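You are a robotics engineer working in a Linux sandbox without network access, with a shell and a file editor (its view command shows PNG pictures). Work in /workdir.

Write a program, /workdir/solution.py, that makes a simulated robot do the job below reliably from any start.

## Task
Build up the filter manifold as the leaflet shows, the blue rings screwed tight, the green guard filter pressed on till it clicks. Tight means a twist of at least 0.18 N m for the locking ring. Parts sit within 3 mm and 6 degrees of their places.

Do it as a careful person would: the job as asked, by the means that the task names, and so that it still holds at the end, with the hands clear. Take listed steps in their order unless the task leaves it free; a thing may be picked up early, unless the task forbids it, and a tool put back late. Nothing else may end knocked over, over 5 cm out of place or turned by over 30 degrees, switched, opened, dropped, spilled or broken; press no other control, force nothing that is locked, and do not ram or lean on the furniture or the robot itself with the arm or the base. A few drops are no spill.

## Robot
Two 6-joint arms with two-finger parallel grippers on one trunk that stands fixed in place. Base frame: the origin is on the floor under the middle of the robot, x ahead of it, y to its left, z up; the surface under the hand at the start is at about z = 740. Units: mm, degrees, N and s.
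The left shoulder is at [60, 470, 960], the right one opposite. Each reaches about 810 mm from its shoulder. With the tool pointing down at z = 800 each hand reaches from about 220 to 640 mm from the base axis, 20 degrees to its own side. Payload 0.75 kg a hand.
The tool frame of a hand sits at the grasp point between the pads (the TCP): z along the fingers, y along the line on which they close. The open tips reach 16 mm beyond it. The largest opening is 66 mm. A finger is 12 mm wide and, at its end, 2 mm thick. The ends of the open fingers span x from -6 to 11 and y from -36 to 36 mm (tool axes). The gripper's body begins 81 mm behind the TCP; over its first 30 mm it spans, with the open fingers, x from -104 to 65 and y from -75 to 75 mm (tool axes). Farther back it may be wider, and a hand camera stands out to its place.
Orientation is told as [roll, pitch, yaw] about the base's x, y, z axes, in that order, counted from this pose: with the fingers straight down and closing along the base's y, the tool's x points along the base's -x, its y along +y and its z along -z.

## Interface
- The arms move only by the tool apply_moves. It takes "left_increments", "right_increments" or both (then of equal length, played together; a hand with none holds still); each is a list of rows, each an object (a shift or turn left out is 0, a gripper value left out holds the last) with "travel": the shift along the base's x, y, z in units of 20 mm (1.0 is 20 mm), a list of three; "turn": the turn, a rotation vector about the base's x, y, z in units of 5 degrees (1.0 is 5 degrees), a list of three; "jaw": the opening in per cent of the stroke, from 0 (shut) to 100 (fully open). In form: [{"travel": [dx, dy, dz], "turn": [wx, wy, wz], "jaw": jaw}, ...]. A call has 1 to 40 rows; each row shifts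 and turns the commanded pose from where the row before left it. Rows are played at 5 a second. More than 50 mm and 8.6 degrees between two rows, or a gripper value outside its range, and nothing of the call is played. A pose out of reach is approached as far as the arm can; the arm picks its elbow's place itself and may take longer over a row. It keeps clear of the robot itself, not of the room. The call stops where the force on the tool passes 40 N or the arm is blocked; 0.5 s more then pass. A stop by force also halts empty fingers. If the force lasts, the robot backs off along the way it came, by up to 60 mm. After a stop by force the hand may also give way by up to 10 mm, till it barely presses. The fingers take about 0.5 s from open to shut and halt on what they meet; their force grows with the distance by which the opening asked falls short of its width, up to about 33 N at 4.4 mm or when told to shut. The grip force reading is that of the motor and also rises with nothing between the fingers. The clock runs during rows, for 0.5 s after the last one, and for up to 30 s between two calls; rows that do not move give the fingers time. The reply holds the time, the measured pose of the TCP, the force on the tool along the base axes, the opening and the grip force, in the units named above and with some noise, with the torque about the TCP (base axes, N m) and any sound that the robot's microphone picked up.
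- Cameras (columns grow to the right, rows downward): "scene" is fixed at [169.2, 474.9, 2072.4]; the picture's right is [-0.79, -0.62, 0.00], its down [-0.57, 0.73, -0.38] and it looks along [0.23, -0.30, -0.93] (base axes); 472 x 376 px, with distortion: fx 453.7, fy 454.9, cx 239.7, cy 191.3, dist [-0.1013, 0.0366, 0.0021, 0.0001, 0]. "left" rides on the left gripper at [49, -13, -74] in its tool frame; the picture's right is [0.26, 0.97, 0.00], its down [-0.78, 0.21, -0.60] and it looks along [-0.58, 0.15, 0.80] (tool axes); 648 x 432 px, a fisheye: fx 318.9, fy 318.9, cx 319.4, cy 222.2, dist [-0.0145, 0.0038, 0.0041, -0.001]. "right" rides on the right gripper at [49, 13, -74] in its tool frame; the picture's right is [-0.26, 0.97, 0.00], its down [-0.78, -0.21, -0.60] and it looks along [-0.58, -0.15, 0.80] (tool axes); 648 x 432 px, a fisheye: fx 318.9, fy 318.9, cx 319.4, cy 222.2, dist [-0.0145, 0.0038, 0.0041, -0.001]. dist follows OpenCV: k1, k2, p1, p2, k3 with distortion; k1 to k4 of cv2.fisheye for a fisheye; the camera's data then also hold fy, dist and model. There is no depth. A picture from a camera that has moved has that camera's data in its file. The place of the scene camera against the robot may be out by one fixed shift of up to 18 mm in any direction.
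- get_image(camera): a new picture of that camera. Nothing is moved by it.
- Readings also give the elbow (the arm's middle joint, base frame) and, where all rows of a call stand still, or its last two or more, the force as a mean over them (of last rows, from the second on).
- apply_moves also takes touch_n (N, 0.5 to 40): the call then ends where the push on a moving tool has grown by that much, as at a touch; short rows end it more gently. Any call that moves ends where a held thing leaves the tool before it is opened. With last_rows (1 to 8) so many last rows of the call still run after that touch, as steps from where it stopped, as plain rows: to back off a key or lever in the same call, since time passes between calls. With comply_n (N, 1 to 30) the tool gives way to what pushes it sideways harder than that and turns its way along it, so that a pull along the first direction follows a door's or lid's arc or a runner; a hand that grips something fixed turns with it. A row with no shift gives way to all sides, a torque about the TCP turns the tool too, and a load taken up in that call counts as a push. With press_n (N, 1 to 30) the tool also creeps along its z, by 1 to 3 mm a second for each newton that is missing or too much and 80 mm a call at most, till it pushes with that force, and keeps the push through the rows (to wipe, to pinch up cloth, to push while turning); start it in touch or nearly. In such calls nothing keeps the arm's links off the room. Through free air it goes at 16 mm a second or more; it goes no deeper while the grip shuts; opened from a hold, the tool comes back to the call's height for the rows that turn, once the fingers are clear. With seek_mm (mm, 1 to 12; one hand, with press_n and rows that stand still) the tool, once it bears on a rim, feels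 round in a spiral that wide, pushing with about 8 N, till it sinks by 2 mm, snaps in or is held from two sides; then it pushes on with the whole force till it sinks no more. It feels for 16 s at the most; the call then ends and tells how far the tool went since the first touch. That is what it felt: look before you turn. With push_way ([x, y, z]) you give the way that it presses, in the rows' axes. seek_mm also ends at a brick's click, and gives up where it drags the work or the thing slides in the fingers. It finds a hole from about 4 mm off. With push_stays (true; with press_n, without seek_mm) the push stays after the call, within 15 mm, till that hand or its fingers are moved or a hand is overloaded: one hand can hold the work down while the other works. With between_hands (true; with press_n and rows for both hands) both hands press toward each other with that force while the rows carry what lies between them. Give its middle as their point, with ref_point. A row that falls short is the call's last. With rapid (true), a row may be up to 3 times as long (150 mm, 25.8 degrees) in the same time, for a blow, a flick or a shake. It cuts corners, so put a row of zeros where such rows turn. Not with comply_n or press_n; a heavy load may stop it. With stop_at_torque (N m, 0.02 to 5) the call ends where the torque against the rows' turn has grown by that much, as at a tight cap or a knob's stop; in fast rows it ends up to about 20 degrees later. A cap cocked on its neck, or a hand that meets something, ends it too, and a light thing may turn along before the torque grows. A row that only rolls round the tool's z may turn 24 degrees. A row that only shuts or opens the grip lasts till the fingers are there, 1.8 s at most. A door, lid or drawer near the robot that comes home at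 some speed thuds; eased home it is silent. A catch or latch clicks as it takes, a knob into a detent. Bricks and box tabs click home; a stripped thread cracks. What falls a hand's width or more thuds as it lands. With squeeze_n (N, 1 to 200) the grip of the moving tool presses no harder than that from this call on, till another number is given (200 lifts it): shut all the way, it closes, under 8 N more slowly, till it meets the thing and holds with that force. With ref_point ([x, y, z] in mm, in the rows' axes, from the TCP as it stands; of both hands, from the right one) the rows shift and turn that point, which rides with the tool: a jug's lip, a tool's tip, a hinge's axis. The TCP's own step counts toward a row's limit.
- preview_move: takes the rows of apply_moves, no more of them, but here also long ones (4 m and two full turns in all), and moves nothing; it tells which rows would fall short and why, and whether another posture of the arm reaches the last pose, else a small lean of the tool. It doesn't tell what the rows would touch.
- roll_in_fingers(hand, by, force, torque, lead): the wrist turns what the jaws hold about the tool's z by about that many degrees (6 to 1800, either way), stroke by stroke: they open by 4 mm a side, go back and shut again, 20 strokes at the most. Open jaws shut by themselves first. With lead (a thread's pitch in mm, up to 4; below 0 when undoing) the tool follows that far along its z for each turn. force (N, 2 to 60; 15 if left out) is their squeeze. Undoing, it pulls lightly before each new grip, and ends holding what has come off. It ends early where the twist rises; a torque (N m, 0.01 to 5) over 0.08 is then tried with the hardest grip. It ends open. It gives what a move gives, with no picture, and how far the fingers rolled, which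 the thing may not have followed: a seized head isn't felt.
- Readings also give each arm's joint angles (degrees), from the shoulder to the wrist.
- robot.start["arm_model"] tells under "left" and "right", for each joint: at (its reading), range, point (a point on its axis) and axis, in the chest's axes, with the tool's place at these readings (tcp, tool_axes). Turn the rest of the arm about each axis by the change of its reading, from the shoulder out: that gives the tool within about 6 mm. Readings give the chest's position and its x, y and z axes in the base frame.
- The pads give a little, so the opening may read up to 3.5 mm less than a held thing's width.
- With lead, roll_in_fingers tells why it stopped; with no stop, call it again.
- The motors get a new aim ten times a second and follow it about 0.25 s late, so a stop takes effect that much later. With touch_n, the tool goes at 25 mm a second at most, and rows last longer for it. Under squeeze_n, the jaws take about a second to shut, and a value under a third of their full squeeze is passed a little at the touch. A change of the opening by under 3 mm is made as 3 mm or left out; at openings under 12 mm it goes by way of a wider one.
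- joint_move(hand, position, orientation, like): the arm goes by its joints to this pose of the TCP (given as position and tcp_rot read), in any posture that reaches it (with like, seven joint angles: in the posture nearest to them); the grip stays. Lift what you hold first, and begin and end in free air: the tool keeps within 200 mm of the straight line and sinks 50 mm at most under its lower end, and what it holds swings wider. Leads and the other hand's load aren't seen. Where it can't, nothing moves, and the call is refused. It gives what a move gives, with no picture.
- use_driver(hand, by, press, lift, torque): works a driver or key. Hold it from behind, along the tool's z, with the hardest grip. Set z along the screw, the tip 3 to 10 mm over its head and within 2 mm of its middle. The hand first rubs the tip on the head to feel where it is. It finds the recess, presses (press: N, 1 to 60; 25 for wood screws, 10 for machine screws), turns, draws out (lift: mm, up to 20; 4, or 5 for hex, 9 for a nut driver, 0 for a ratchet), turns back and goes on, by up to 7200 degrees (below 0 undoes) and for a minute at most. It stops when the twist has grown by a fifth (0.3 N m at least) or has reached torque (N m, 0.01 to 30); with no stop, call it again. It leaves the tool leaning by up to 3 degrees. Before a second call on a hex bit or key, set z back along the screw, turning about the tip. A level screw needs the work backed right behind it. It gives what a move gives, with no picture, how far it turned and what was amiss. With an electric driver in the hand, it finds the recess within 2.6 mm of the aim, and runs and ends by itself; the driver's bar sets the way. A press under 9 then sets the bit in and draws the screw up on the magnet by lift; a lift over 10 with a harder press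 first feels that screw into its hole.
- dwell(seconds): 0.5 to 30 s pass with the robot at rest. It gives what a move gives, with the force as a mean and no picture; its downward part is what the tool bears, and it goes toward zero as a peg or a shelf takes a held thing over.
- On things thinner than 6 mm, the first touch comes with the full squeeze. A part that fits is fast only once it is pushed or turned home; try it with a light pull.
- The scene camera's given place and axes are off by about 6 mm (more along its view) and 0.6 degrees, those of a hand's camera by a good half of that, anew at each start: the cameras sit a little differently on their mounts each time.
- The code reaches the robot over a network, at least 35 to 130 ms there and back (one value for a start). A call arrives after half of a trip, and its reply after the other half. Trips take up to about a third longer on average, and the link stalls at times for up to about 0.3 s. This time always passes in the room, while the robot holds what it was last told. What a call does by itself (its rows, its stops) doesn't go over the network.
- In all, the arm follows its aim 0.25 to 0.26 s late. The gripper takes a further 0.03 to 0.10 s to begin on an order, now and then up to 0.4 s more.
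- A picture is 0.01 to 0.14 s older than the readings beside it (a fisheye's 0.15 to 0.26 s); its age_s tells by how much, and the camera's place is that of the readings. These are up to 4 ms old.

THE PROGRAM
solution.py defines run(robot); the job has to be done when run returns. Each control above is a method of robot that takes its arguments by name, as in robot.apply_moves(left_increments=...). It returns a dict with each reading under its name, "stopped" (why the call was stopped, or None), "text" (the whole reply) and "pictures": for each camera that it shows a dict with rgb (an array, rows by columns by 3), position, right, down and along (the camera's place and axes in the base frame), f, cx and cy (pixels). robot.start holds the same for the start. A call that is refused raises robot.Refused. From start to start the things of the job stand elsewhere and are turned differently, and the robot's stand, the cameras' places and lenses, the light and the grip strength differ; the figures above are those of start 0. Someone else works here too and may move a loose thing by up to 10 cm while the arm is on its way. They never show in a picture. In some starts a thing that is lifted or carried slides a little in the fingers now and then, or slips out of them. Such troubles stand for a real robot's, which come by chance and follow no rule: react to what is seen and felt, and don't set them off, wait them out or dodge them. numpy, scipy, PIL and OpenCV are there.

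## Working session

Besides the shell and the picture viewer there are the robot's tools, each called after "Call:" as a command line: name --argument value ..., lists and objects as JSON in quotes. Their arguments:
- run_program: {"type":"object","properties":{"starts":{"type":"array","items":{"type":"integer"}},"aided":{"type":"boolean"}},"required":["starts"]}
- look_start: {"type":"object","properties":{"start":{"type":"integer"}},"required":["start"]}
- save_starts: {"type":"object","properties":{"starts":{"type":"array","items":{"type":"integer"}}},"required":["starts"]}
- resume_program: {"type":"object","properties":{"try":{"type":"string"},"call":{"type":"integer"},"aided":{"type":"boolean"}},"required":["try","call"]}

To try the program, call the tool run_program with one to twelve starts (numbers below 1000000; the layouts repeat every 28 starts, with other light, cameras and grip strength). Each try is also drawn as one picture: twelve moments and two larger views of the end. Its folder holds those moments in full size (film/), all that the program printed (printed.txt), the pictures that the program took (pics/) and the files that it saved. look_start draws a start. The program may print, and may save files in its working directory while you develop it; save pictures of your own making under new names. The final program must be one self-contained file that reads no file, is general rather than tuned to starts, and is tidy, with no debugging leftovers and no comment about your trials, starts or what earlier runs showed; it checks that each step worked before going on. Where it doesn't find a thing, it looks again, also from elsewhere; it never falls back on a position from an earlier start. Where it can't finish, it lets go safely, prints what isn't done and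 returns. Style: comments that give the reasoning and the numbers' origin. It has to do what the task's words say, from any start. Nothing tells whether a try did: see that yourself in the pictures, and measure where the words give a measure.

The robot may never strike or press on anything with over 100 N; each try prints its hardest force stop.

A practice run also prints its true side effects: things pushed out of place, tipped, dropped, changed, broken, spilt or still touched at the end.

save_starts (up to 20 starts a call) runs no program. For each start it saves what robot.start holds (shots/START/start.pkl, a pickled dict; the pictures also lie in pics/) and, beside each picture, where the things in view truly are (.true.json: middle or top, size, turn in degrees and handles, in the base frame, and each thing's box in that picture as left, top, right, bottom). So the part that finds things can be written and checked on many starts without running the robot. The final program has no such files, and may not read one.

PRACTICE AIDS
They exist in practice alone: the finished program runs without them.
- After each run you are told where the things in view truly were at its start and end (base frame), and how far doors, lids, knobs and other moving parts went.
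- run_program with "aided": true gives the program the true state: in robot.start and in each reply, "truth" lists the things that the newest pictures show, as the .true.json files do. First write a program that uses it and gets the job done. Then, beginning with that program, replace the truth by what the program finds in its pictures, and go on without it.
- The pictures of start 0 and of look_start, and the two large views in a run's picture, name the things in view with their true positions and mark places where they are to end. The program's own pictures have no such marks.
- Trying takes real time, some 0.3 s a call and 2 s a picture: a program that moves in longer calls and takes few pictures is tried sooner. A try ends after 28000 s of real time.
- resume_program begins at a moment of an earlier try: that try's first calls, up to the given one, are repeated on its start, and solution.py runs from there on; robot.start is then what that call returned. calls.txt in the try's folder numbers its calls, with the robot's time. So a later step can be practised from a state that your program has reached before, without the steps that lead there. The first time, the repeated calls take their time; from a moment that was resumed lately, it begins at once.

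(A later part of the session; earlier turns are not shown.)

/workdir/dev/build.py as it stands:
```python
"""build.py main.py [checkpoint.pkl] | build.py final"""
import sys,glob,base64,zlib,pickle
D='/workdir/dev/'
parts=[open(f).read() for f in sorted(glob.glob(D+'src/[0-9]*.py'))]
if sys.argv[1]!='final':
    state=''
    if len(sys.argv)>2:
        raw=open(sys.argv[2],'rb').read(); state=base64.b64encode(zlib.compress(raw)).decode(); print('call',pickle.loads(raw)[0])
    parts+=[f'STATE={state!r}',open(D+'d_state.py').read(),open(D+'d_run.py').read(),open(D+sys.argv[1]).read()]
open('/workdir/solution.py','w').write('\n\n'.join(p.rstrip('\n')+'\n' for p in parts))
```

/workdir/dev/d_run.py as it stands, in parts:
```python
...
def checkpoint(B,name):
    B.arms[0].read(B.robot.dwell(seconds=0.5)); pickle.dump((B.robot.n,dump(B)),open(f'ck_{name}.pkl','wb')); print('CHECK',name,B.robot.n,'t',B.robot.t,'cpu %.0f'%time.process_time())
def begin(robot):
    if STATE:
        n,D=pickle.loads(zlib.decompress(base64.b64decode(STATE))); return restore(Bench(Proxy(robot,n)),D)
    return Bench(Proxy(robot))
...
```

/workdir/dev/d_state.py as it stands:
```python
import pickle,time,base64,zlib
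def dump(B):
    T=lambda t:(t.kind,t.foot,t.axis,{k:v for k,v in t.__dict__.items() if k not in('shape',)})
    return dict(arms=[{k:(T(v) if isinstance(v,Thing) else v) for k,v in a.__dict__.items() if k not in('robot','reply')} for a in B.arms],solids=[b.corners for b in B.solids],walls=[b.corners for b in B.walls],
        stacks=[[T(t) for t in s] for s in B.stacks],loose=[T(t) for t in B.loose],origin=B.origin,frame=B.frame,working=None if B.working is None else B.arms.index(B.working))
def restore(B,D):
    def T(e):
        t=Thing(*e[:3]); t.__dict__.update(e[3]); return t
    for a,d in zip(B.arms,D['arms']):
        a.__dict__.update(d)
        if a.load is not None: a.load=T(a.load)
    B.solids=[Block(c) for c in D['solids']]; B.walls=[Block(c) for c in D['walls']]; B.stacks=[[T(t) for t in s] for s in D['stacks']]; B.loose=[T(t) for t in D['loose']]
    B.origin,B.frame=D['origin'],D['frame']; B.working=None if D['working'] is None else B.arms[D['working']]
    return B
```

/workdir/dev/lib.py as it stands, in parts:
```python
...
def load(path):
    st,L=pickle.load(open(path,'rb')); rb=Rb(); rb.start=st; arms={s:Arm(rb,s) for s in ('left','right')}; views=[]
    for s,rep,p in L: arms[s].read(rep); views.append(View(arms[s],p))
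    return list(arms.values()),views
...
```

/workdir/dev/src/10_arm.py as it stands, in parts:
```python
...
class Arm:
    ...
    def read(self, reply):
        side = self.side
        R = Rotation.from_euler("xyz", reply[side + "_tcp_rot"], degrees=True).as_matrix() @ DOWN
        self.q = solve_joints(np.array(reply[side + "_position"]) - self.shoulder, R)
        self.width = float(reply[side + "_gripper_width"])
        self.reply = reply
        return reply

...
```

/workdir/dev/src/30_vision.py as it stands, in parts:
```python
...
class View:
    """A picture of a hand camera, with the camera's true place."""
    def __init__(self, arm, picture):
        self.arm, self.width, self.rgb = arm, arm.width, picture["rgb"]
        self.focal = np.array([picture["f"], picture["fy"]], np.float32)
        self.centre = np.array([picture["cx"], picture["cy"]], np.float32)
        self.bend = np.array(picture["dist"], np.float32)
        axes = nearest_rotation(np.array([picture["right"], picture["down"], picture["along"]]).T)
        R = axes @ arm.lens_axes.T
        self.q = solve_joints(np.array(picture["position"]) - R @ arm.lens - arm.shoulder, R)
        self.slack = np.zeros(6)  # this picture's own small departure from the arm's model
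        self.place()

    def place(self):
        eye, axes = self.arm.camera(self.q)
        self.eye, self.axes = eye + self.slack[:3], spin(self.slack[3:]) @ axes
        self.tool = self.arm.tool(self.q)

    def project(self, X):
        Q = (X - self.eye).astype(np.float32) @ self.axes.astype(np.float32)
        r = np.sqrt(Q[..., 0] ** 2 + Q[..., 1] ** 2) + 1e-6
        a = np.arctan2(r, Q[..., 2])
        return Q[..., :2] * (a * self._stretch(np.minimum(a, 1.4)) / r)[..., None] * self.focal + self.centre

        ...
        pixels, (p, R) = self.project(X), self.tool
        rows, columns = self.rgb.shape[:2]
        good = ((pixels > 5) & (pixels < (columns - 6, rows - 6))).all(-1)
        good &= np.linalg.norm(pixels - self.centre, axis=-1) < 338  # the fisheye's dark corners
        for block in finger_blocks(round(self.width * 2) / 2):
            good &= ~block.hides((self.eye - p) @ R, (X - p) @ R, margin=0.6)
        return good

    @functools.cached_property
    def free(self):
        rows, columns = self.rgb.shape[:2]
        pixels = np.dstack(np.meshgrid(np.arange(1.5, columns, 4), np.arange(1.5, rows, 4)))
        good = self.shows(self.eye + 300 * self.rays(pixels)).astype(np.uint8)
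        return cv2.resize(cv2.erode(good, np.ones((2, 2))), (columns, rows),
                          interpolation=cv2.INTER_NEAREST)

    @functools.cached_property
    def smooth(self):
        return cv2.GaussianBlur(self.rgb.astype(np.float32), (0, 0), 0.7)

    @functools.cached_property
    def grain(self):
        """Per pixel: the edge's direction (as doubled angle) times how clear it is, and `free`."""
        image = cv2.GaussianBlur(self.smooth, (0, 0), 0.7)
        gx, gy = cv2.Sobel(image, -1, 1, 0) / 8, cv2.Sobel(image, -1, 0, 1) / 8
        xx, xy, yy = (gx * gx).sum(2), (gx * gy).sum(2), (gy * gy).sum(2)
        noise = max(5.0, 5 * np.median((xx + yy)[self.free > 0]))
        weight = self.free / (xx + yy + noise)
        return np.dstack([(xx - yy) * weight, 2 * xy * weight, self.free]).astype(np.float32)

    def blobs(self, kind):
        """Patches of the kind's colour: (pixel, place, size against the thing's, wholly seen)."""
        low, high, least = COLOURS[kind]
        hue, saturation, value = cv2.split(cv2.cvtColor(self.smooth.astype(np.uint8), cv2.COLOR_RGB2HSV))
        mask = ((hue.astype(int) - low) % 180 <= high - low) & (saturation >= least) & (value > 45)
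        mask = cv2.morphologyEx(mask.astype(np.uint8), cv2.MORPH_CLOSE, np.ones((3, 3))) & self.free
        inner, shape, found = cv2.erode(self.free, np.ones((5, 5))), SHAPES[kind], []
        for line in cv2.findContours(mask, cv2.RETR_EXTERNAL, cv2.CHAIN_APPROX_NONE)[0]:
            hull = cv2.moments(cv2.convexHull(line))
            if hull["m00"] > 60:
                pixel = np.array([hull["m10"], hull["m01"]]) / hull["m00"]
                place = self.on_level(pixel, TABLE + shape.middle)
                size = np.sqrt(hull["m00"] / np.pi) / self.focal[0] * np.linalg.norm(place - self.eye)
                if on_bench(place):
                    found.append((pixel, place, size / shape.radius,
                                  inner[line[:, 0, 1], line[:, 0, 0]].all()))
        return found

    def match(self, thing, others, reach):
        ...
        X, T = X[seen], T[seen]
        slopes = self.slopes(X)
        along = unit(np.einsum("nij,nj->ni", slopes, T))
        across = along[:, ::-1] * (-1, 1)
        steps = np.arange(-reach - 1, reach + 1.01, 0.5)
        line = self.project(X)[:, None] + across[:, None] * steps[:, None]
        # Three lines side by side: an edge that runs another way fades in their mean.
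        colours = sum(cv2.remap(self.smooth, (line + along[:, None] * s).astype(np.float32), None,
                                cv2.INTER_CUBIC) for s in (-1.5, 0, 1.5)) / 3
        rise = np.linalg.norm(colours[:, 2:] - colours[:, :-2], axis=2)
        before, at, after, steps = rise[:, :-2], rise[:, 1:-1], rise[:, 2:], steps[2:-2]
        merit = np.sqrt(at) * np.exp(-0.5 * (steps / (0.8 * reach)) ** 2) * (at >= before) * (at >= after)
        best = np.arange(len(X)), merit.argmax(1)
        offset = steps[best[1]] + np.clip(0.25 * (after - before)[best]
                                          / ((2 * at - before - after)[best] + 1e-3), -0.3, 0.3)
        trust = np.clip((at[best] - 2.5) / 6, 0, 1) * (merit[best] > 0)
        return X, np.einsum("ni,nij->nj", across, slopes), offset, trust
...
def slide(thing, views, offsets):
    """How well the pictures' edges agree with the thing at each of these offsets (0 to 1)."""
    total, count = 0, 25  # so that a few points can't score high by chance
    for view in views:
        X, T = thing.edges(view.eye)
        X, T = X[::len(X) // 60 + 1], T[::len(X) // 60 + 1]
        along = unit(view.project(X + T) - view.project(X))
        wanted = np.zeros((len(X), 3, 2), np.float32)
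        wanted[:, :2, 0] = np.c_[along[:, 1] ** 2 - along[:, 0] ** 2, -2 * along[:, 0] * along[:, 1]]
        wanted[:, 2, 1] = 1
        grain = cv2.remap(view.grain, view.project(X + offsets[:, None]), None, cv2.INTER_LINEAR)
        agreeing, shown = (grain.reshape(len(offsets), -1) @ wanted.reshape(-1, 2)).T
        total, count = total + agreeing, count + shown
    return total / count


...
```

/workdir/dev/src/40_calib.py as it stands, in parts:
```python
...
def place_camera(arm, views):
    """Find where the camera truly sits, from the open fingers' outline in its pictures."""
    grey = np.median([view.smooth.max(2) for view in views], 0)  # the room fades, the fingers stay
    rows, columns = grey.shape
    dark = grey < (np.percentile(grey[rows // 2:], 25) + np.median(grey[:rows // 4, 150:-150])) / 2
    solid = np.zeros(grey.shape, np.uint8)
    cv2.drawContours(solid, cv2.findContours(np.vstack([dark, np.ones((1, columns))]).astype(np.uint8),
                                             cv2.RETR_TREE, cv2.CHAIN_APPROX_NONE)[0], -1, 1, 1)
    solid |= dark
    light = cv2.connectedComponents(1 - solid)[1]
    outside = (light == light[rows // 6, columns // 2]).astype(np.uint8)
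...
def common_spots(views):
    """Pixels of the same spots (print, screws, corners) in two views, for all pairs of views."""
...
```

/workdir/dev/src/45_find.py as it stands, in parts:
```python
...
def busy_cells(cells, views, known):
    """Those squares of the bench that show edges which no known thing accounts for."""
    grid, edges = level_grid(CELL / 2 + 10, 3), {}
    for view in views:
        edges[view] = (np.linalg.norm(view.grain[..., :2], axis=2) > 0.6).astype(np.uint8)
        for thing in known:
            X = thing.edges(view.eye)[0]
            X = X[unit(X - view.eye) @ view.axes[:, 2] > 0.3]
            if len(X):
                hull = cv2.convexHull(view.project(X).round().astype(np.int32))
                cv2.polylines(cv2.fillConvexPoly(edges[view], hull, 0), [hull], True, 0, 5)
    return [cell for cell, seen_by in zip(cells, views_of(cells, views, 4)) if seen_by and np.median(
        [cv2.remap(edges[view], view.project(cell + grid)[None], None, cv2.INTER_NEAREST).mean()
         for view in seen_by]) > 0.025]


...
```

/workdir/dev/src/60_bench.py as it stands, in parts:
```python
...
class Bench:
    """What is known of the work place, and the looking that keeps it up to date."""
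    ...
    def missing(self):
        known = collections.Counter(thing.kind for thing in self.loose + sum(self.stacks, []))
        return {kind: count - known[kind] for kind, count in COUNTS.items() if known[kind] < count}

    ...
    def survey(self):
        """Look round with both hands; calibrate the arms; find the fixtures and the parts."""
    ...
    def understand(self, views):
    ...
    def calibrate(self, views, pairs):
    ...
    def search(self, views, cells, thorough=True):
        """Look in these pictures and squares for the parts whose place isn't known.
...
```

View /tmp/a.png

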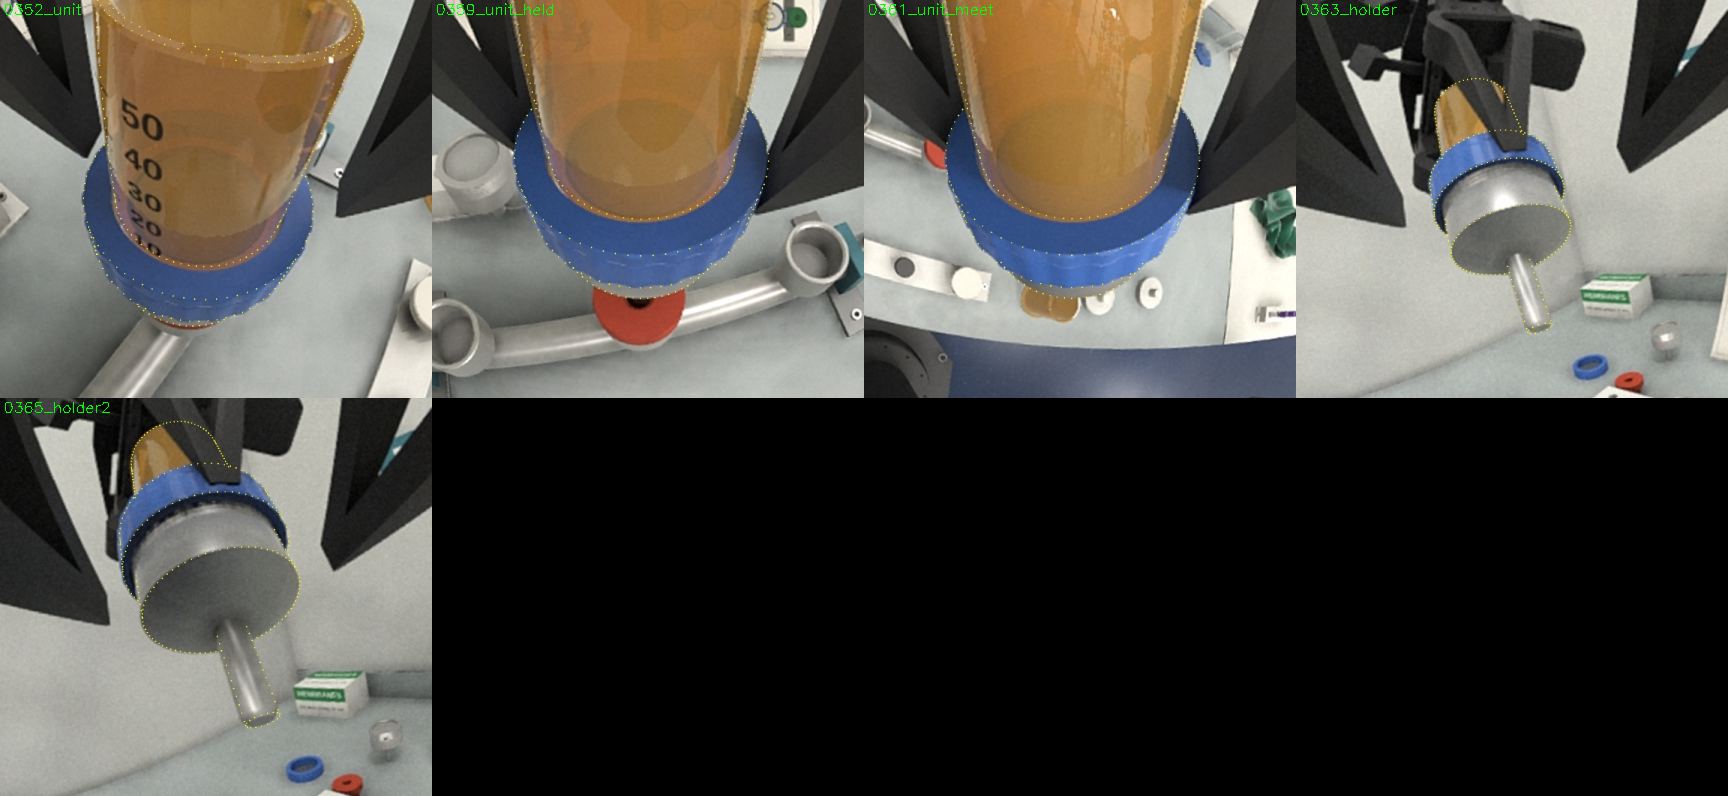

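```bash
cd /workdir
python3 - <<'E'
s=open('dev/src/30_vision.py').read()
s=s.replace('''        self.arm, self.width, self.rgb = arm, arm.width, picture["rgb"]
''','''        self.arm, self.width, self.rgb = arm, arm.width, picture["rgb"]
        self.smooth = cv2.GaussianBlur(self.rgb, (0, 0), 0.7)
''')
s=s.replace('''    @functools.cached_property
    def smooth(self):
        return cv2.GaussianBlur(self.rgb.astype(np.float32), (0, 0), 0.7)

''','')
s=s.replace('''        image = cv2.GaussianBlur(self.smooth, (0, 0), 0.7)
''','''        image = cv2.GaussianBlur(self.rgb.astype(np.float32), (0, 0), 1.0)
''')
s=s.replace('''return np.dstack([(xx - yy) * weight, 2 * xy * weight, self.free]).astype(np.float32)''','''return (100 * np.dstack([(xx - yy) * weight, 2 * xy * weight, self.free]) + 100.5).astype(np.uint8)''')
s=s.replace('''cv2.cvtColor(self.smooth.astype(np.uint8), cv2.COLOR_RGB2HSV)''','''cv2.cvtColor(self.smooth, cv2.COLOR_RGB2HSV)''')
s=s.replace('''cv2.INTER_CUBIC) for s in (-1.5, 0, 1.5)) / 3''','''cv2.INTER_CUBIC) / 3 for s in (-1.5, 0, 1.5))''')
s=s.replace('''        grain = cv2.remap(view.grain, view.project(X + offsets[:, None]), None, cv2.INTER_LINEAR)
        agreeing, shown = (grain.reshape(len(offsets), -1) @ wanted.reshape(-1, 2)).T
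''','''        grain = cv2.remap(view.grain, view.project(X + offsets[:, None]), None, cv2.INTER_LINEAR,
                          borderValue=(100, 100, 100))
        agreeing, shown = ((grain.reshape(len(offsets), -1) / np.float32(100) - 1) @ wanted.reshape(-1, 2)).T
''')
open('dev/src/30_vision.py','w').write(s)
s=open('dev/src/45_find.py').read()
s=s.replace("(np.linalg.norm(view.grain[..., :2], axis=2) > 0.6)","(np.linalg.norm(view.grain[..., :2] - np.float32(100), axis=2) > 60)")
open('dev/src/45_find.py','w').write(s)
s=open('dev/src/40_calib.py').read()
s=s.replace("grey = np.median([view.smooth.max(2) for view in views], 0)","grey = np.median([view.smooth.max(2) for view in views], 0)")
open('dev/src/40_calib.py','w').write(s)
E
cat > dev/t_a.py <<'E'
import os,resource
def run(robot):
    B=begin(robot); LOG=[]; look=B.look
    def look2(arm):
        pic=B.robot.get_image(camera=arm.side)['pictures'][arm.side]; LOG.append((arm.side,arm.reply,pic)); return View(arm,pic)
    B.look=look2; search=B.search; B.search=lambda v,c,thorough=True: search(v,c,False)
    try: views=B.survey()
    finally: pickle.dump((robot.start,LOG),open('log.pkl','wb'))
    pickle.dump(([(a.error,a.expected) for a in B.arms],[v.slack for v in views]),open('cal.pkl','wb'))
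    print(B.missing(),B.origin,resource.getrusage(0).ru_maxrss//1000,'MB'); checkpoint(B,'survey')
E
python3 dev/build.py t_a.py
cat > /tmp/o.py <<'E'
exec(open('/workdir/dev/lib.py').read())
import resource
arms,views=load('/workdir/runs/012_start35/log.pkl'); B=Bench(arms[0].robot); B.arms=arms
t=time.process_time()
place_camera(arms[0],views[:10]); place_camera(arms[1],views[10:20]); print(time.process_time()-t,resource.getrusage(0).ru_maxrss//1000)
B.understand(views[:20]); print(time.process_time()-t,resource.getrusage(0).ru_maxrss//1000,B.missing(),B.origin)
for v in views[20:]: v.place()
B.calibrate(views,common_spots(views)); print(time.process_time()-t,resource.getrusage(0).ru_maxrss//1000,B.missing(),B.origin)
E
python3 /tmp/o.py
```

```text
0.42302171899999985 192
17.310899944000003 260 {'head': 2, 'frit': 1} [490.53  95.18 740.  ]
24.282231589000002 288 {'head': 2, 'frit': 1} [490.79  95.14 740.  ]
```

Call:
run_program --starts '[32,33,36,37,39,40,43,44,46,47,49,50]'

```text
start 32: the program ran to its end; ended at 100 s after 52 calls; force stops 0; side effects: none; picture: runs/033_start32/film.png
truly, at the start (base frame, mm): rubber bung middle [329.0, 211.0, 754.0], turned -42.0 degrees; filter head middle [655.0, 222.0, 773.0], turned 86.0 degrees; frit disc middle [314.0, 115.0, 757.0], turned -90.0 degrees; filter funnel middle [296.0, -211.0, 771.0], turned 160.0 degrees; funnel lid middle [474.0, -3.0, 752.0], turned 147.0 degrees; rubber bung middle [492.0, 120.0, 754.0], turned -130.0 degrees; filter head middle [564.0, -52.0, 773.0], turned 143.0 degrees; frit disc middle [315.0, 50.0, 757.0], turned -88.0 degrees; filter funnel middle [506.0, -227.0, 771.0], turned 164.0 degrees; funnel lid middle [302.0, -450.0, 752.0], turned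 63.0 degrees; rubber bung middle [382.0, 71.0, 754.0], turned 170.0 degrees; filter head middle [593.0, 389.0, 773.0], turned -87.0 degrees; frit disc middle [314.0, -25.0, 757.0], turned -90.0 degrees; filter funnel middle [648.0, -200.0, 771.0], turned 9.0 degrees; funnel lid middle [494.0, -353.0, 752.0], turned 144.0 degrees; locking ring middle [377.0, 490.0, 748.0], turned -134.0 degrees
truly, at the end (base frame, mm): rubber bung middle [329.0, 211.0, 754.0], turned -42.0 degrees; filter head middle [655.0, 222.0, 773.0], turned 86.0 degrees; frit disc middle [314.0, 115.0, 757.0], turned -90.0 degrees; filter funnel middle [296.0, -211.0, 771.0], turned 160.0 degrees; funnel lid middle [474.0, -3.0, 752.0], turned 147.0 degrees; rubber bung middle [492.0, 120.0, 754.0], turned -130.0 degrees; filter head middle [564.0, -52.0, 773.0], turned 143.0 degrees; frit disc middle [315.0, 50.0, 757.0], turned -88.0 degrees; filter funnel middle [506.0, -227.0, 771.0], turned 164.0 degrees; funnel lid middle [302.0, -450.0, 752.0], turned 63.0 degrees; rubber bung middle [382.0, 71.0, 754.0], turned 170.0 degrees; filter head middle [593.0, 389.0, 773.0], turned -87.0 degrees; frit disc middle [314.0, -25.0, 757.0], turned -90.0 degrees; filter funnel middle [648.0, -200.0, 771.0], turned 9.0 degrees; funnel lid middle [494.0, -353.0, 752.0], turned 144.0 degrees; locking ring middle [512.0, 525.0, 748.0], turned -77.0 degrees
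{'lid': 1} [440.9  45.7 740. ] 270 MB
CHECK survey 52 t 99.5 cpu 24

start 33: the program ran to its end; ended at 100 s after 52 calls; force stops 0; side effects: none; picture: runs/033_start33/film.png
truly, at the start (base frame, mm): rubber bung middle [670.0, 346.0, 754.0], turned 16.0 degrees; filter head middle [454.0, 46.0, 773.0], turned -10.0 degrees; frit disc middle [264.0, 165.0, 757.0], turned -90.0 degrees; filter funnel middle [307.0, 79.0, 771.0], turned -46.0 degrees; funnel lid middle [275.0, -112.0, 752.0], turned 7.0 degrees; rubber bung middle [445.0, 140.0, 754.0], turned -158.0 degrees; filter head middle [343.0, 253.0, 773.0], turned 93.0 degrees; frit disc middle [263.0, 81.0, 755.0], turned -88.0 degrees; filter funnel middle [335.0, -192.0, 771.0], turned -109.0 degrees; funnel lid middle [328.0, -282.0, 752.0], turned 148.0 degrees; rubber bung middle [334.0, 547.0, 754.0], turned 177.0 degrees; filter head middle [565.0, 194.0, 773.0], turned 43.0 degrees; frit disc middle [264.0, 25.0, 757.0], turned -90.0 degrees; filter funnel middle [513.0, -65.0, 771.0], turned 117.0 degrees; funnel lid middle [526.0, -177.0, 752.0], turned 100.0 degrees; locking ring middle [313.0, 405.0, 748.0], turned 46.0 degrees
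truly, at the end (base frame, mm): rubber bung middle [670.0, 346.0, 754.0], turned 16.0 degrees; filter head middle [454.0, 46.0, 773.0], turned -10.0 degrees; frit disc middle [264.0, 165.0, 757.0], turned -90.0 degrees; filter funnel middle [307.0, 79.0, 771.0], turned -46.0 degrees; funnel lid middle [275.0, -112.0, 752.0], turned 7.0 degrees; rubber bung middle [445.0, 140.0, 754.0], turned -158.0 degrees; filter head middle [343.0, 253.0, 773.0], turned 93.0 degrees; frit disc middle [263.0, 81.0, 755.0], turned -88.0 degrees; filter funnel middle [335.0, -192.0, 771.0], turned -109.0 degrees; funnel lid middle [328.0, -282.0, 752.0], turned 148.0 degrees; rubber bung middle [334.0, 547.0, 754.0], turned 177.0 degrees; filter head middle [565.0, 194.0, 773.0], turned 43.0 degrees; frit disc middle [264.0, 25.0, 757.0], turned -90.0 degrees; filter funnel middle [513.0, -65.0, 771.0], turned 117.0 degrees; funnel lid middle [526.0, -177.0, 752.0], turned 100.0 degrees; locking ring middle [313.0, 405.0, 748.0], turned 46.0 degrees
{} [392.3  94.7 740. ] 271 MB
CHECK survey 52 t 100.4 cpu 22

start 36: the program ran to its end; ended at 101 s after 52 calls; force stops 0; side effects: none; picture: runs/033_start36/film.png
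truly, at the start (base frame, mm): rubber bung middle [443.0, 118.0, 754.0], turned 135.0 degrees; filter head middle [650.0, 291.0, 773.0], turned 32.0 degrees; frit disc middle [264.0, 165.0, 757.0], turned -90.0 degrees; filter funnel middle [452.0, -289.0, 771.0], turned -91.0 degrees; funnel lid middle [330.0, -142.0, 752.0], turned 168.0 degrees; rubber bung middle [641.0, 342.0, 754.0], turned 31.0 degrees; filter head middle [413.0, 334.0, 773.0], turned -127.0 degrees; frit disc middle [264.0, 95.0, 757.0], turned -90.0 degrees; filter funnel middle [359.0, -258.0, 771.0], turned 20.0 degrees; funnel lid middle [261.0, -61.0, 752.0], turned 35.0 degrees; rubber bung middle [469.0, 16.0, 754.0], turned -139.0 degrees; filter head middle [541.0, 4.0, 773.0], turned 162.0 degrees; frit disc middle [265.0, 25.0, 757.0], turned -90.0 degrees; filter funnel middle [489.0, -173.0, 771.0], turned -157.0 degrees; funnel lid middle [275.0, -327.0, 752.0], turned 113.0 degrees; locking ring middle [285.0, 375.0, 748.0], turned 56.0 degrees
truly, at the end (base frame, mm): rubber bung middle [443.0, 118.0, 754.0], turned 135.0 degrees; filter head middle [650.0, 291.0, 773.0], turned 32.0 degrees; frit disc middle [264.0, 165.0, 757.0], turned -90.0 degrees; filter funnel middle [452.0, -289.0, 771.0], turned -91.0 degrees; funnel lid middle [330.0, -142.0, 752.0], turned 168.0 degrees; rubber bung middle [641.0, 342.0, 754.0], turned 31.0 degrees; filter head middle [413.0, 334.0, 773.0], turned -127.0 degrees; frit disc middle [264.0, 95.0, 757.0], turned -90.0 degrees; filter funnel middle [359.0, -258.0, 771.0], turned 20.0 degrees; funnel lid middle [261.0, -61.0, 752.0], turned 35.0 degrees; rubber bung middle [469.0, 16.0, 754.0], turned -139.0 degrees; filter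 head middle [541.0, 4.0, 773.0], turned 162.0 degrees; frit disc middle [265.0, 25.0, 757.0], turned -90.0 degrees; filter funnel middle [489.0, -173.0, 771.0], turned -157.0 degrees; funnel lid middle [275.0, -327.0, 752.0], turned 113.0 degrees; locking ring middle [285.0, 375.0, 748.0], turned 56.0 degrees
{'head': 2} [390.6  97.6 740. ] 270 MB
CHECK survey 52 t 101.4 cpu 25

start 37: the program ran to its end; ended at 105 s after 52 calls; force stops 0; side effects: none; picture: runs/033_start37/film.png
truly, at the start (base frame, mm): rubber bung middle [305.0, 348.0, 754.0], turned -176.0 degrees; filter head middle [584.0, -31.0, 773.0], turned 169.0 degrees; frit disc middle [314.0, 115.0, 757.0], turned -90.0 degrees; filter funnel middle [492.0, 51.0, 771.0], turned -22.0 degrees; funnel lid middle [349.0, -152.0, 752.0], turned -75.0 degrees; rubber bung middle [413.0, 263.0, 754.0], turned -174.0 degrees; filter head middle [611.0, 96.0, 773.0], turned -114.0 degrees; frit disc middle [315.0, 38.0, 757.0], turned -91.0 degrees; filter funnel middle [625.0, -130.0, 771.0], turned -123.0 degrees; funnel lid middle [366.0, -265.0, 752.0], turned -108.0 degrees; rubber bung middle [648.0, 227.0, 754.0], turned 28.0 degrees; filter head middle [557.0, -172.0, 773.0], turned 7.0 degrees; frit disc middle [314.0, -25.0, 757.0], turned -90.0 degrees; filter funnel middle [404.0, -6.0, 771.0], turned -136.0 degrees; funnel lid middle [341.0, -401.0, 752.0], turned -137.0 degrees; locking ring middle [703.0, 324.0, 748.0], turned -27.0 degrees
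truly, at the end (base frame, mm): rubber bung middle [305.0, 348.0, 754.0], turned -176.0 degrees; filter head middle [584.0, -31.0, 773.0], turned 169.0 degrees; frit disc middle [314.0, 115.0, 757.0], turned -90.0 degrees; filter funnel middle [492.0, 51.0, 771.0], turned -22.0 degrees; funnel lid middle [349.0, -152.0, 752.0], turned -75.0 degrees; rubber bung middle [413.0, 263.0, 754.0], turned -174.0 degrees; filter head middle [611.0, 96.0, 773.0], turned -114.0 degrees; frit disc middle [315.0, 38.0, 757.0], turned -91.0 degrees; filter funnel middle [625.0, -130.0, 771.0], turned -123.0 degrees; funnel lid middle [366.0, -265.0, 752.0], turned -108.0 degrees; rubber bung middle [648.0, 227.0, 754.0], turned 28.0 degrees; filter head middle [557.0, -172.0, 773.0], turned 7.0 degrees; frit disc middle [314.0, -25.0, 757.0], turned -90.0 degrees; filter funnel middle [404.0, -6.0, 771.0], turned -136.0 degrees; funnel lid middle [341.0, -401.0, 752.0], turned -137.0 degrees; locking ring middle [703.0, 324.0, 748.0], turned -27.0 degrees
{'head': 1} [439.5  44.2 740. ] 270 MB
CHECK survey 52 t 104.6 cpu 25

start 39: the program ran to its end; ended at 103 s after 52 calls; force stops 0; side effects: none; picture: runs/033_start39/film.png
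truly, at the start (base frame, mm): rubber bung middle [384.0, 104.0, 754.0], turned -71.0 degrees; filter head middle [411.0, 424.0, 773.0], turned -4.0 degrees; frit disc middle [314.0, 112.0, 757.0], turned -92.0 degrees; filter funnel middle [341.0, -106.0, 771.0], turned -9.0 degrees; funnel lid middle [497.0, 0.0, 752.0], turned 17.0 degrees; rubber bung middle [321.0, 301.0, 754.0], turned 40.0 degrees; filter head middle [626.0, 334.0, 773.0], turned 151.0 degrees; frit disc middle [314.0, 45.0, 757.0], turned -90.0 degrees; filter funnel middle [589.0, -311.0, 771.0], turned 98.0 degrees; funnel lid middle [368.0, -250.0, 752.0], turned -113.0 degrees; rubber bung middle [591.0, -31.0, 754.0], turned 85.0 degrees; filter head middle [508.0, 106.0, 765.0], turned -87.0 degrees; frit disc middle [314.0, -24.0, 757.0], turned -92.0 degrees; filter funnel middle [403.0, 20.0, 771.0], turned 124.0 degrees; funnel lid middle [553.0, -155.0, 752.0], turned 177.0 degrees; locking ring middle [523.0, 315.0, 748.0], turned 47.0 degrees
truly, at the end (base frame, mm): rubber bung middle [384.0, 104.0, 754.0], turned -71.0 degrees; frit disc middle [314.0, 112.0, 757.0], turned -92.0 degrees; filter funnel middle [341.0, -106.0, 771.0], turned -9.0 degrees; funnel lid middle [497.0, 0.0, 752.0], turned 17.0 degrees; rubber bung middle [321.0, 301.0, 754.0], turned 40.0 degrees; filter head middle [626.0, 334.0, 773.0], turned 151.0 degrees; frit disc middle [314.0, 45.0, 757.0], turned -90.0 degrees; filter funnel middle [589.0, -311.0, 771.0], turned 98.0 degrees; funnel lid middle [368.0, -250.0, 752.0], turned -113.0 degrees; rubber bung middle [591.0, -31.0, 754.0], turned 85.0 degrees; filter head middle [508.0, 106.0, 765.0], turned -87.0 degrees; frit disc middle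 [314.0, -24.0, 757.0], turned -92.0 degrees; filter funnel middle [403.0, 20.0, 771.0], turned 124.0 degrees; funnel lid middle [553.0, -155.0, 752.0], turned 177.0 degrees; locking ring middle [523.0, 315.0, 748.0], turned 47.0 degrees; locking ring middle [425.0, 274.0, 748.0], turned -105.0 degrees
{'head': 1} [442.4  42.4 740. ] 270 MB
CHECK survey 52 t 102.8 cpu 26

start 40: the program ran to its end; ended at 101 s after 52 calls; force stops 0; side effects: none; picture: runs/033_start40/film.png
truly, at the start (base frame, mm): rubber bung middle [534.0, 287.0, 754.0], turned -64.0 degrees; filter head middle [522.0, 367.0, 773.0], turned 13.0 degrees; frit disc middle [364.0, 165.0, 757.0], turned -90.0 degrees; filter funnel middle [594.0, -69.0, 771.0], turned 178.0 degrees; funnel lid middle [495.0, -178.0, 752.0], turned 9.0 degrees; rubber bung middle [447.0, 321.0, 754.0], turned 146.0 degrees; filter head middle [672.0, 264.0, 759.0], turned 79.0 degrees; frit disc middle [364.0, 95.0, 757.0], turned -90.0 degrees; filter funnel middle [542.0, 132.0, 771.0], turned -118.0 degrees; funnel lid middle [375.0, -98.0, 752.0], turned -139.0 degrees; rubber bung middle [355.0, 313.0, 754.0], turned 56.0 degrees; filter head middle [603.0, 365.0, 773.0], turned 169.0 degrees; frit disc middle [364.0, 25.0, 757.0], turned -90.0 degrees; filter funnel middle [657.0, -140.0, 771.0], turned 178.0 degrees; funnel lid middle [498.0, -270.0, 752.0], turned -161.0 degrees; locking ring middle [379.0, 535.0, 748.0], turned -158.0 degrees
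truly, at the end (base frame, mm): rubber bung middle [534.0, 287.0, 754.0], turned -64.0 degrees; filter head middle [522.0, 367.0, 773.0], turned 13.0 degrees; frit disc middle [364.0, 165.0, 757.0], turned -90.0 degrees; filter funnel middle [594.0, -69.0, 771.0], turned 178.0 degrees; funnel lid middle [495.0, -178.0, 752.0], turned 9.0 degrees; rubber bung middle [447.0, 321.0, 754.0], turned 146.0 degrees; filter head middle [672.0, 264.0, 759.0], turned 79.0 degrees; frit disc middle [364.0, 95.0, 757.0], turned -90.0 degrees; filter funnel middle [542.0, 132.0, 771.0], turned -118.0 degrees; funnel lid middle [375.0, -98.0, 752.0], turned -139.0 degrees; rubber bung middle [355.0, 313.0, 754.0], turned 56.0 degrees; filter head middle [603.0, 365.0, 773.0], turned 169.0 degrees; frit disc middle [364.0, 25.0, 757.0], turned -90.0 degrees; filter funnel middle [657.0, -140.0, 771.0], turned 178.0 degrees; funnel lid middle [498.0, -270.0, 752.0], turned -161.0 degrees; locking ring middle [379.0, 535.0, 748.0], turned -158.0 degrees
{'head': 1} [490.6  95.7 740. ] 271 MB
CHECK survey 52 t 100.8 cpu 23

start 43: the program ran to its end; ended at 101 s after 52 calls; force stops 0; side effects: none; picture: runs/033_start43/film.png
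truly, at the start (base frame, mm): rubber bung middle [397.0, 448.0, 754.0], turned 25.0 degrees; filter head middle [295.0, 393.0, 773.0], turned 73.0 degrees; frit disc middle [264.0, 165.0, 757.0], turned -90.0 degrees; filter funnel middle [338.0, 67.0, 771.0], turned 18.0 degrees; funnel lid middle [287.0, 262.0, 752.0], turned -161.0 degrees; rubber bung middle [604.0, 461.0, 754.0], turned -72.0 degrees; filter head middle [451.0, 197.0, 765.0], turned 77.0 degrees; frit disc middle [264.0, 95.0, 757.0], turned -90.0 degrees; filter funnel middle [409.0, -296.0, 771.0], turned -36.0 degrees; funnel lid middle [279.0, -210.0, 752.0], turned 162.0 degrees; rubber bung middle [395.0, 299.0, 754.0], turned 59.0 degrees; filter head middle [382.0, -105.0, 773.0], turned 141.0 degrees; frit disc middle [264.0, 25.0, 757.0], turned -90.0 degrees; filter funnel middle [468.0, 15.0, 771.0], turned -130.0 degrees; funnel lid middle [265.0, -102.0, 752.0], turned 81.0 degrees; locking ring middle [304.0, 568.0, 748.0], turned -174.0 degrees
truly, at the end (base frame, mm): rubber bung middle [397.0, 448.0, 754.0], turned 25.0 degrees; filter head middle [295.0, 393.0, 773.0], turned 73.0 degrees; frit disc middle [264.0, 165.0, 757.0], turned -90.0 degrees; filter funnel middle [338.0, 67.0, 771.0], turned 18.0 degrees; funnel lid middle [287.0, 262.0, 752.0], turned -161.0 degrees; rubber bung middle [604.0, 461.0, 754.0], turned -72.0 degrees; filter head middle [451.0, 197.0, 765.0], turned 77.0 degrees; frit disc middle [264.0, 95.0, 757.0], turned -90.0 degrees; filter funnel middle [409.0, -296.0, 771.0], turned -36.0 degrees; funnel lid middle [279.0, -210.0, 752.0], turned 162.0 degrees; rubber bung middle [395.0, 299.0, 754.0], turned 59.0 degrees; filter head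 middle [382.0, -105.0, 773.0], turned 141.0 degrees; frit disc middle [264.0, 25.0, 757.0], turned -90.0 degrees; filter funnel middle [468.0, 15.0, 771.0], turned -130.0 degrees; funnel lid middle [265.0, -102.0, 752.0], turned 81.0 degrees; locking ring middle [304.0, 568.0, 748.0], turned -174.0 degrees
{'head': 1} [391.1  95.1 740. ] 270 MB
CHECK survey 52 t 101.3 cpu 24

start 44: the program ran to its end; ended at 101 s after 52 calls; force stops 0; side effects: none; picture: runs/033_start44/film.png
truly, at the start (base frame, mm): rubber bung middle [441.0, 461.0, 754.0], turned 173.0 degrees; filter head middle [569.0, 247.0, 779.0], turned -90.0 degrees; frit disc middle [314.0, 115.0, 757.0], turned -90.0 degrees; filter funnel middle [630.0, -206.0, 771.0], turned -141.0 degrees; funnel lid middle [403.0, 2.0, 752.0], turned 41.0 degrees; rubber bung middle [351.0, 253.0, 754.0], turned 4.0 degrees; filter head middle [632.0, 89.0, 765.0], turned 94.0 degrees; frit disc middle [314.0, 45.0, 757.0], turned -90.0 degrees; filter funnel middle [566.0, -119.0, 771.0], turned 127.0 degrees; funnel lid middle [380.0, -242.0, 752.0], turned -114.0 degrees; rubber bung middle [335.0, 511.0, 754.0], turned -176.0 degrees; filter head middle [391.0, 131.0, 765.0], turned 1.0 degrees; frit disc middle [314.0, -25.0, 757.0], turned -90.0 degrees; filter funnel middle [494.0, 94.0, 771.0], turned 41.0 degrees; funnel lid middle [465.0, -187.0, 752.0], turned -12.0 degrees; locking ring middle [582.0, 356.0, 748.0], turned -65.0 degrees
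truly, at the end (base frame, mm): rubber bung middle [441.0, 461.0, 754.0], turned 173.0 degrees; filter head middle [569.0, 247.0, 779.0], turned -90.0 degrees; frit disc middle [314.0, 115.0, 757.0], turned -90.0 degrees; filter funnel middle [630.0, -206.0, 771.0], turned -141.0 degrees; funnel lid middle [403.0, 2.0, 752.0], turned 41.0 degrees; rubber bung middle [351.0, 253.0, 754.0], turned 4.0 degrees; filter head middle [632.0, 89.0, 765.0], turned 94.0 degrees; frit disc middle [314.0, 45.0, 757.0], turned -90.0 degrees; filter funnel middle [566.0, -119.0, 771.0], turned 127.0 degrees; funnel lid middle [380.0, -242.0, 752.0], turned -114.0 degrees; filter head middle [391.0, 131.0, 765.0], turned 1.0 degrees; frit disc middle [314.0, -25.0, 757.0], turned -90.0 degrees; filter funnel middle [494.0, 94.0, 771.0], turned 41.0 degrees; funnel lid middle [465.0, -187.0, 752.0], turned -12.0 degrees; locking ring middle [582.0, 356.0, 748.0], turned -65.0 degrees; locking ring middle [409.0, 379.0, 748.0], turned -160.0 degrees
{'head': 3} [443.4  45.8 740. ] 270 MB
CHECK survey 52 t 101.0 cpu 25

start 46: the program ran to its end; ended at 102 s after 52 calls; force stops 0; side effects: none; picture: runs/033_start46/film.png
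truly, at the start (base frame, mm): rubber bung middle [302.0, 336.0, 754.0], turned 58.0 degrees; filter head middle [469.0, 114.0, 759.0], turned 0.0 degrees; frit disc middle [264.0, 115.0, 757.0], turned -90.0 degrees; filter funnel middle [531.0, -120.0, 771.0], turned -35.0 degrees; funnel lid middle [278.0, -138.0, 752.0], turned -169.0 degrees; rubber bung middle [352.0, -13.0, 754.0], turned 87.0 degrees; filter head middle [555.0, 382.0, 773.0], turned -124.0 degrees; frit disc middle [264.0, 45.0, 757.0], turned -90.0 degrees; filter funnel middle [433.0, -236.0, 771.0], turned -66.0 degrees; funnel lid middle [614.0, -217.0, 752.0], turned -59.0 degrees; rubber bung middle [472.0, 257.0, 754.0], turned -6.0 degrees; filter head middle [454.0, 1.0, 773.0], turned -171.0 degrees; frit disc middle [265.0, -8.0, 754.0], turned -89.0 degrees; filter funnel middle [364.0, -387.0, 771.0], turned -103.0 degrees; funnel lid middle [272.0, -312.0, 752.0], turned 129.0 degrees; locking ring middle [314.0, 225.0, 748.0], turned -48.0 degrees
truly, at the end (base frame, mm): rubber bung middle [302.0, 336.0, 754.0], turned 58.0 degrees; filter head middle [469.0, 114.0, 759.0], turned 0.0 degrees; frit disc middle [264.0, 115.0, 757.0], turned -90.0 degrees; filter funnel middle [531.0, -120.0, 771.0], turned -35.0 degrees; funnel lid middle [278.0, -138.0, 752.0], turned -169.0 degrees; rubber bung middle [352.0, -13.0, 754.0], turned 87.0 degrees; filter head middle [555.0, 382.0, 773.0], turned -124.0 degrees; frit disc middle [264.0, 45.0, 757.0], turned -90.0 degrees; filter funnel middle [433.0, -236.0, 771.0], turned -66.0 degrees; funnel lid middle [614.0, -217.0, 752.0], turned -59.0 degrees; rubber bung middle [472.0, 257.0, 754.0], turned -6.0 degrees; filter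 head middle [454.0, 1.0, 773.0], turned -171.0 degrees; frit disc middle [265.0, -8.0, 754.0], turned -89.0 degrees; filter funnel middle [364.0, -387.0, 771.0], turned -103.0 degrees; funnel lid middle [272.0, -312.0, 752.0], turned 129.0 degrees; locking ring middle [314.0, 225.0, 748.0], turned -48.0 degrees
{'head': 2} [389.5  44.2 740. ] 270 MB
CHECK survey 52 t 101.7 cpu 24

start 47: the program ran to its end; ended at 104 s after 52 calls; force stops 0; side effects: none; picture: runs/033_start47/film.png
truly, at the start (base frame, mm): rubber bung middle [339.0, 432.0, 754.0], turned -23.0 degrees; filter head middle [630.0, 64.0, 759.0], turned -177.0 degrees; frit disc middle [314.0, 115.0, 757.0], turned -90.0 degrees; filter funnel middle [475.0, -5.0, 771.0], turned 149.0 degrees; funnel lid middle [462.0, -192.0, 752.0], turned -95.0 degrees; rubber bung middle [425.0, 348.0, 754.0], turned -166.0 degrees; filter head middle [518.0, -93.0, 773.0], turned 6.0 degrees; frit disc middle [314.0, 45.0, 757.0], turned -90.0 degrees; filter funnel middle [665.0, -246.0, 771.0], turned 159.0 degrees; funnel lid middle [292.0, -222.0, 752.0], turned -141.0 degrees; rubber bung middle [480.0, 112.0, 754.0], turned -26.0 degrees; filter head middle [486.0, 262.0, 773.0], turned 177.0 degrees; frit disc middle [314.0, -25.0, 757.0], turned -90.0 degrees; filter funnel middle [379.0, -161.0, 771.0], turned 129.0 degrees; funnel lid middle [312.0, -337.0, 752.0], turned -25.0 degrees; locking ring middle [562.0, 399.0, 748.0], turned -172.0 degrees
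truly, at the end (base frame, mm): rubber bung middle [339.0, 432.0, 754.0], turned -23.0 degrees; filter head middle [630.0, 64.0, 759.0], turned -177.0 degrees; frit disc middle [314.0, 115.0, 757.0], turned -90.0 degrees; filter funnel middle [475.0, -5.0, 771.0], turned 149.0 degrees; funnel lid middle [462.0, -192.0, 752.0], turned -95.0 degrees; rubber bung middle [425.0, 348.0, 754.0], turned -166.0 degrees; filter head middle [518.0, -93.0, 773.0], turned 6.0 degrees; frit disc middle [314.0, 45.0, 757.0], turned -90.0 degrees; filter funnel middle [665.0, -246.0, 771.0], turned 159.0 degrees; funnel lid middle [292.0, -222.0, 752.0], turned -141.0 degrees; rubber bung middle [480.0, 112.0, 754.0], turned -26.0 degrees; filter head middle [486.0, 262.0, 773.0], turned 177.0 degrees; frit disc middle [314.0, -25.0, 757.0], turned -90.0 degrees; filter funnel middle [379.0, -161.0, 771.0], turned 129.0 degrees; funnel lid middle [312.0, -337.0, 752.0], turned -25.0 degrees; locking ring middle [562.0, 399.0, 748.0], turned -172.0 degrees
{'head': 1} [436.9  46.8 740. ] 270 MB
CHECK survey 52 t 103.6 cpu 25

start 49: the program ran to its end; ended at 102 s after 52 calls; force stops 0; side effects: none; picture: runs/033_start49/film.png
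truly, at the start (base frame, mm): rubber bung middle [411.0, 300.0, 754.0], turned -93.0 degrees; filter head middle [348.0, 253.0, 765.0], turned -166.0 degrees; frit disc middle [264.0, 165.0, 757.0], turned -90.0 degrees; filter funnel middle [435.0, 39.0, 771.0], turned 73.0 degrees; funnel lid middle [340.0, 131.0, 752.0], turned 160.0 degrees; rubber bung middle [328.0, 459.0, 754.0], turned -62.0 degrees; filter head middle [564.0, 202.0, 773.0], turned 24.0 degrees; frit disc middle [264.0, 95.0, 757.0], turned -90.0 degrees; filter funnel middle [313.0, -217.0, 771.0], turned -81.0 degrees; funnel lid middle [332.0, -355.0, 752.0], turned 73.0 degrees; rubber bung middle [474.0, 286.0, 754.0], turned -14.0 degrees; filter head middle [301.0, 313.0, 773.0], turned -179.0 degrees; frit disc middle [264.0, 25.0, 757.0], turned -90.0 degrees; filter funnel middle [357.0, -129.0, 771.0], turned -26.0 degrees; funnel lid middle [344.0, 30.0, 752.0], turned -133.0 degrees; locking ring middle [493.0, 526.0, 748.0], turned -29.0 degrees
truly, at the end (base frame, mm): rubber bung middle [411.0, 300.0, 754.0], turned -93.0 degrees; filter head middle [348.0, 253.0, 765.0], turned -166.0 degrees; frit disc middle [264.0, 165.0, 757.0], turned -90.0 degrees; filter funnel middle [435.0, 39.0, 771.0], turned 73.0 degrees; funnel lid middle [340.0, 131.0, 752.0], turned 160.0 degrees; rubber bung middle [328.0, 459.0, 754.0], turned -62.0 degrees; filter head middle [564.0, 202.0, 773.0], turned 24.0 degrees; frit disc middle [264.0, 95.0, 757.0], turned -90.0 degrees; filter funnel middle [313.0, -217.0, 771.0], turned -81.0 degrees; funnel lid middle [332.0, -355.0, 752.0], turned 73.0 degrees; rubber bung middle [474.0, 286.0, 754.0], turned -14.0 degrees; filter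 head middle [301.0, 313.0, 773.0], turned -179.0 degrees; frit disc middle [264.0, 25.0, 757.0], turned -90.0 degrees; filter funnel middle [357.0, -129.0, 771.0], turned -26.0 degrees; funnel lid middle [344.0, 30.0, 752.0], turned -133.0 degrees; locking ring middle [493.0, 526.0, 748.0], turned -29.0 degrees
{'head': 1} [385.4  96.2 740. ] 270 MB
CHECK survey 52 t 102.4 cpu 24

start 50: the program ran to its end; ended at 103 s after 52 calls; force stops 0; side effects: none; picture: runs/033_start50/film.png
truly, at the start (base frame, mm): rubber bung middle [325.0, 377.0, 754.0], turned -41.0 degrees; filter head middle [599.0, 331.0, 773.0], turned -176.0 degrees; frit disc middle [263.0, 156.0, 757.0], turned -90.0 degrees; filter funnel middle [421.0, -115.0, 771.0], turned 159.0 degrees; funnel lid middle [530.0, 42.0, 752.0], turned -131.0 degrees; rubber bung middle [291.0, 271.0, 754.0], turned 33.0 degrees; filter head middle [496.0, 147.0, 779.0], turned 63.0 degrees; frit disc middle [264.0, 95.0, 757.0], turned -90.0 degrees; filter funnel middle [396.0, -305.0, 771.0], turned 158.0 degrees; funnel lid middle [332.0, -152.0, 752.0], turned -180.0 degrees; rubber bung middle [297.0, -60.0, 754.0], turned -102.0 degrees; filter head middle [414.0, 56.0, 773.0], turned -95.0 degrees; frit disc middle [264.0, 25.0, 757.0], turned -90.0 degrees; filter funnel middle [573.0, -143.0, 771.0], turned -40.0 degrees; funnel lid middle [268.0, -224.0, 752.0], turned 178.0 degrees; locking ring middle [424.0, 454.0, 748.0], turned -143.0 degrees
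truly, at the end (base frame, mm): rubber bung middle [325.0, 377.0, 754.0], turned -41.0 degrees; filter head middle [599.0, 331.0, 773.0], turned -176.0 degrees; frit disc middle [263.0, 156.0, 757.0], turned -90.0 degrees; filter funnel middle [421.0, -115.0, 771.0], turned 159.0 degrees; funnel lid middle [530.0, 42.0, 752.0], turned -131.0 degrees; rubber bung middle [291.0, 271.0, 754.0], turned 33.0 degrees; filter head middle [496.0, 147.0, 779.0], turned 63.0 degrees; frit disc middle [264.0, 95.0, 757.0], turned -90.0 degrees; filter funnel middle [396.0, -305.0, 771.0], turned 158.0 degrees; funnel lid middle [332.0, -152.0, 752.0], turned -180.0 degrees; rubber bung middle [297.0, -60.0, 754.0], turned -102.0 degrees; filter head middle [414.0, 56.0, 773.0], turned -95.0 degrees; frit disc middle [264.0, 25.0, 757.0], turned -90.0 degrees; filter funnel middle [573.0, -143.0, 771.0], turned -40.0 degrees; funnel lid middle [268.0, -224.0, 752.0], turned 178.0 degrees; locking ring middle [424.0, 454.0, 748.0], turned -143.0 degrees
{'head': 1} [386.4  92.6 740. ] 270 MB
CHECK survey 52 t 102.7 cpu 24
```

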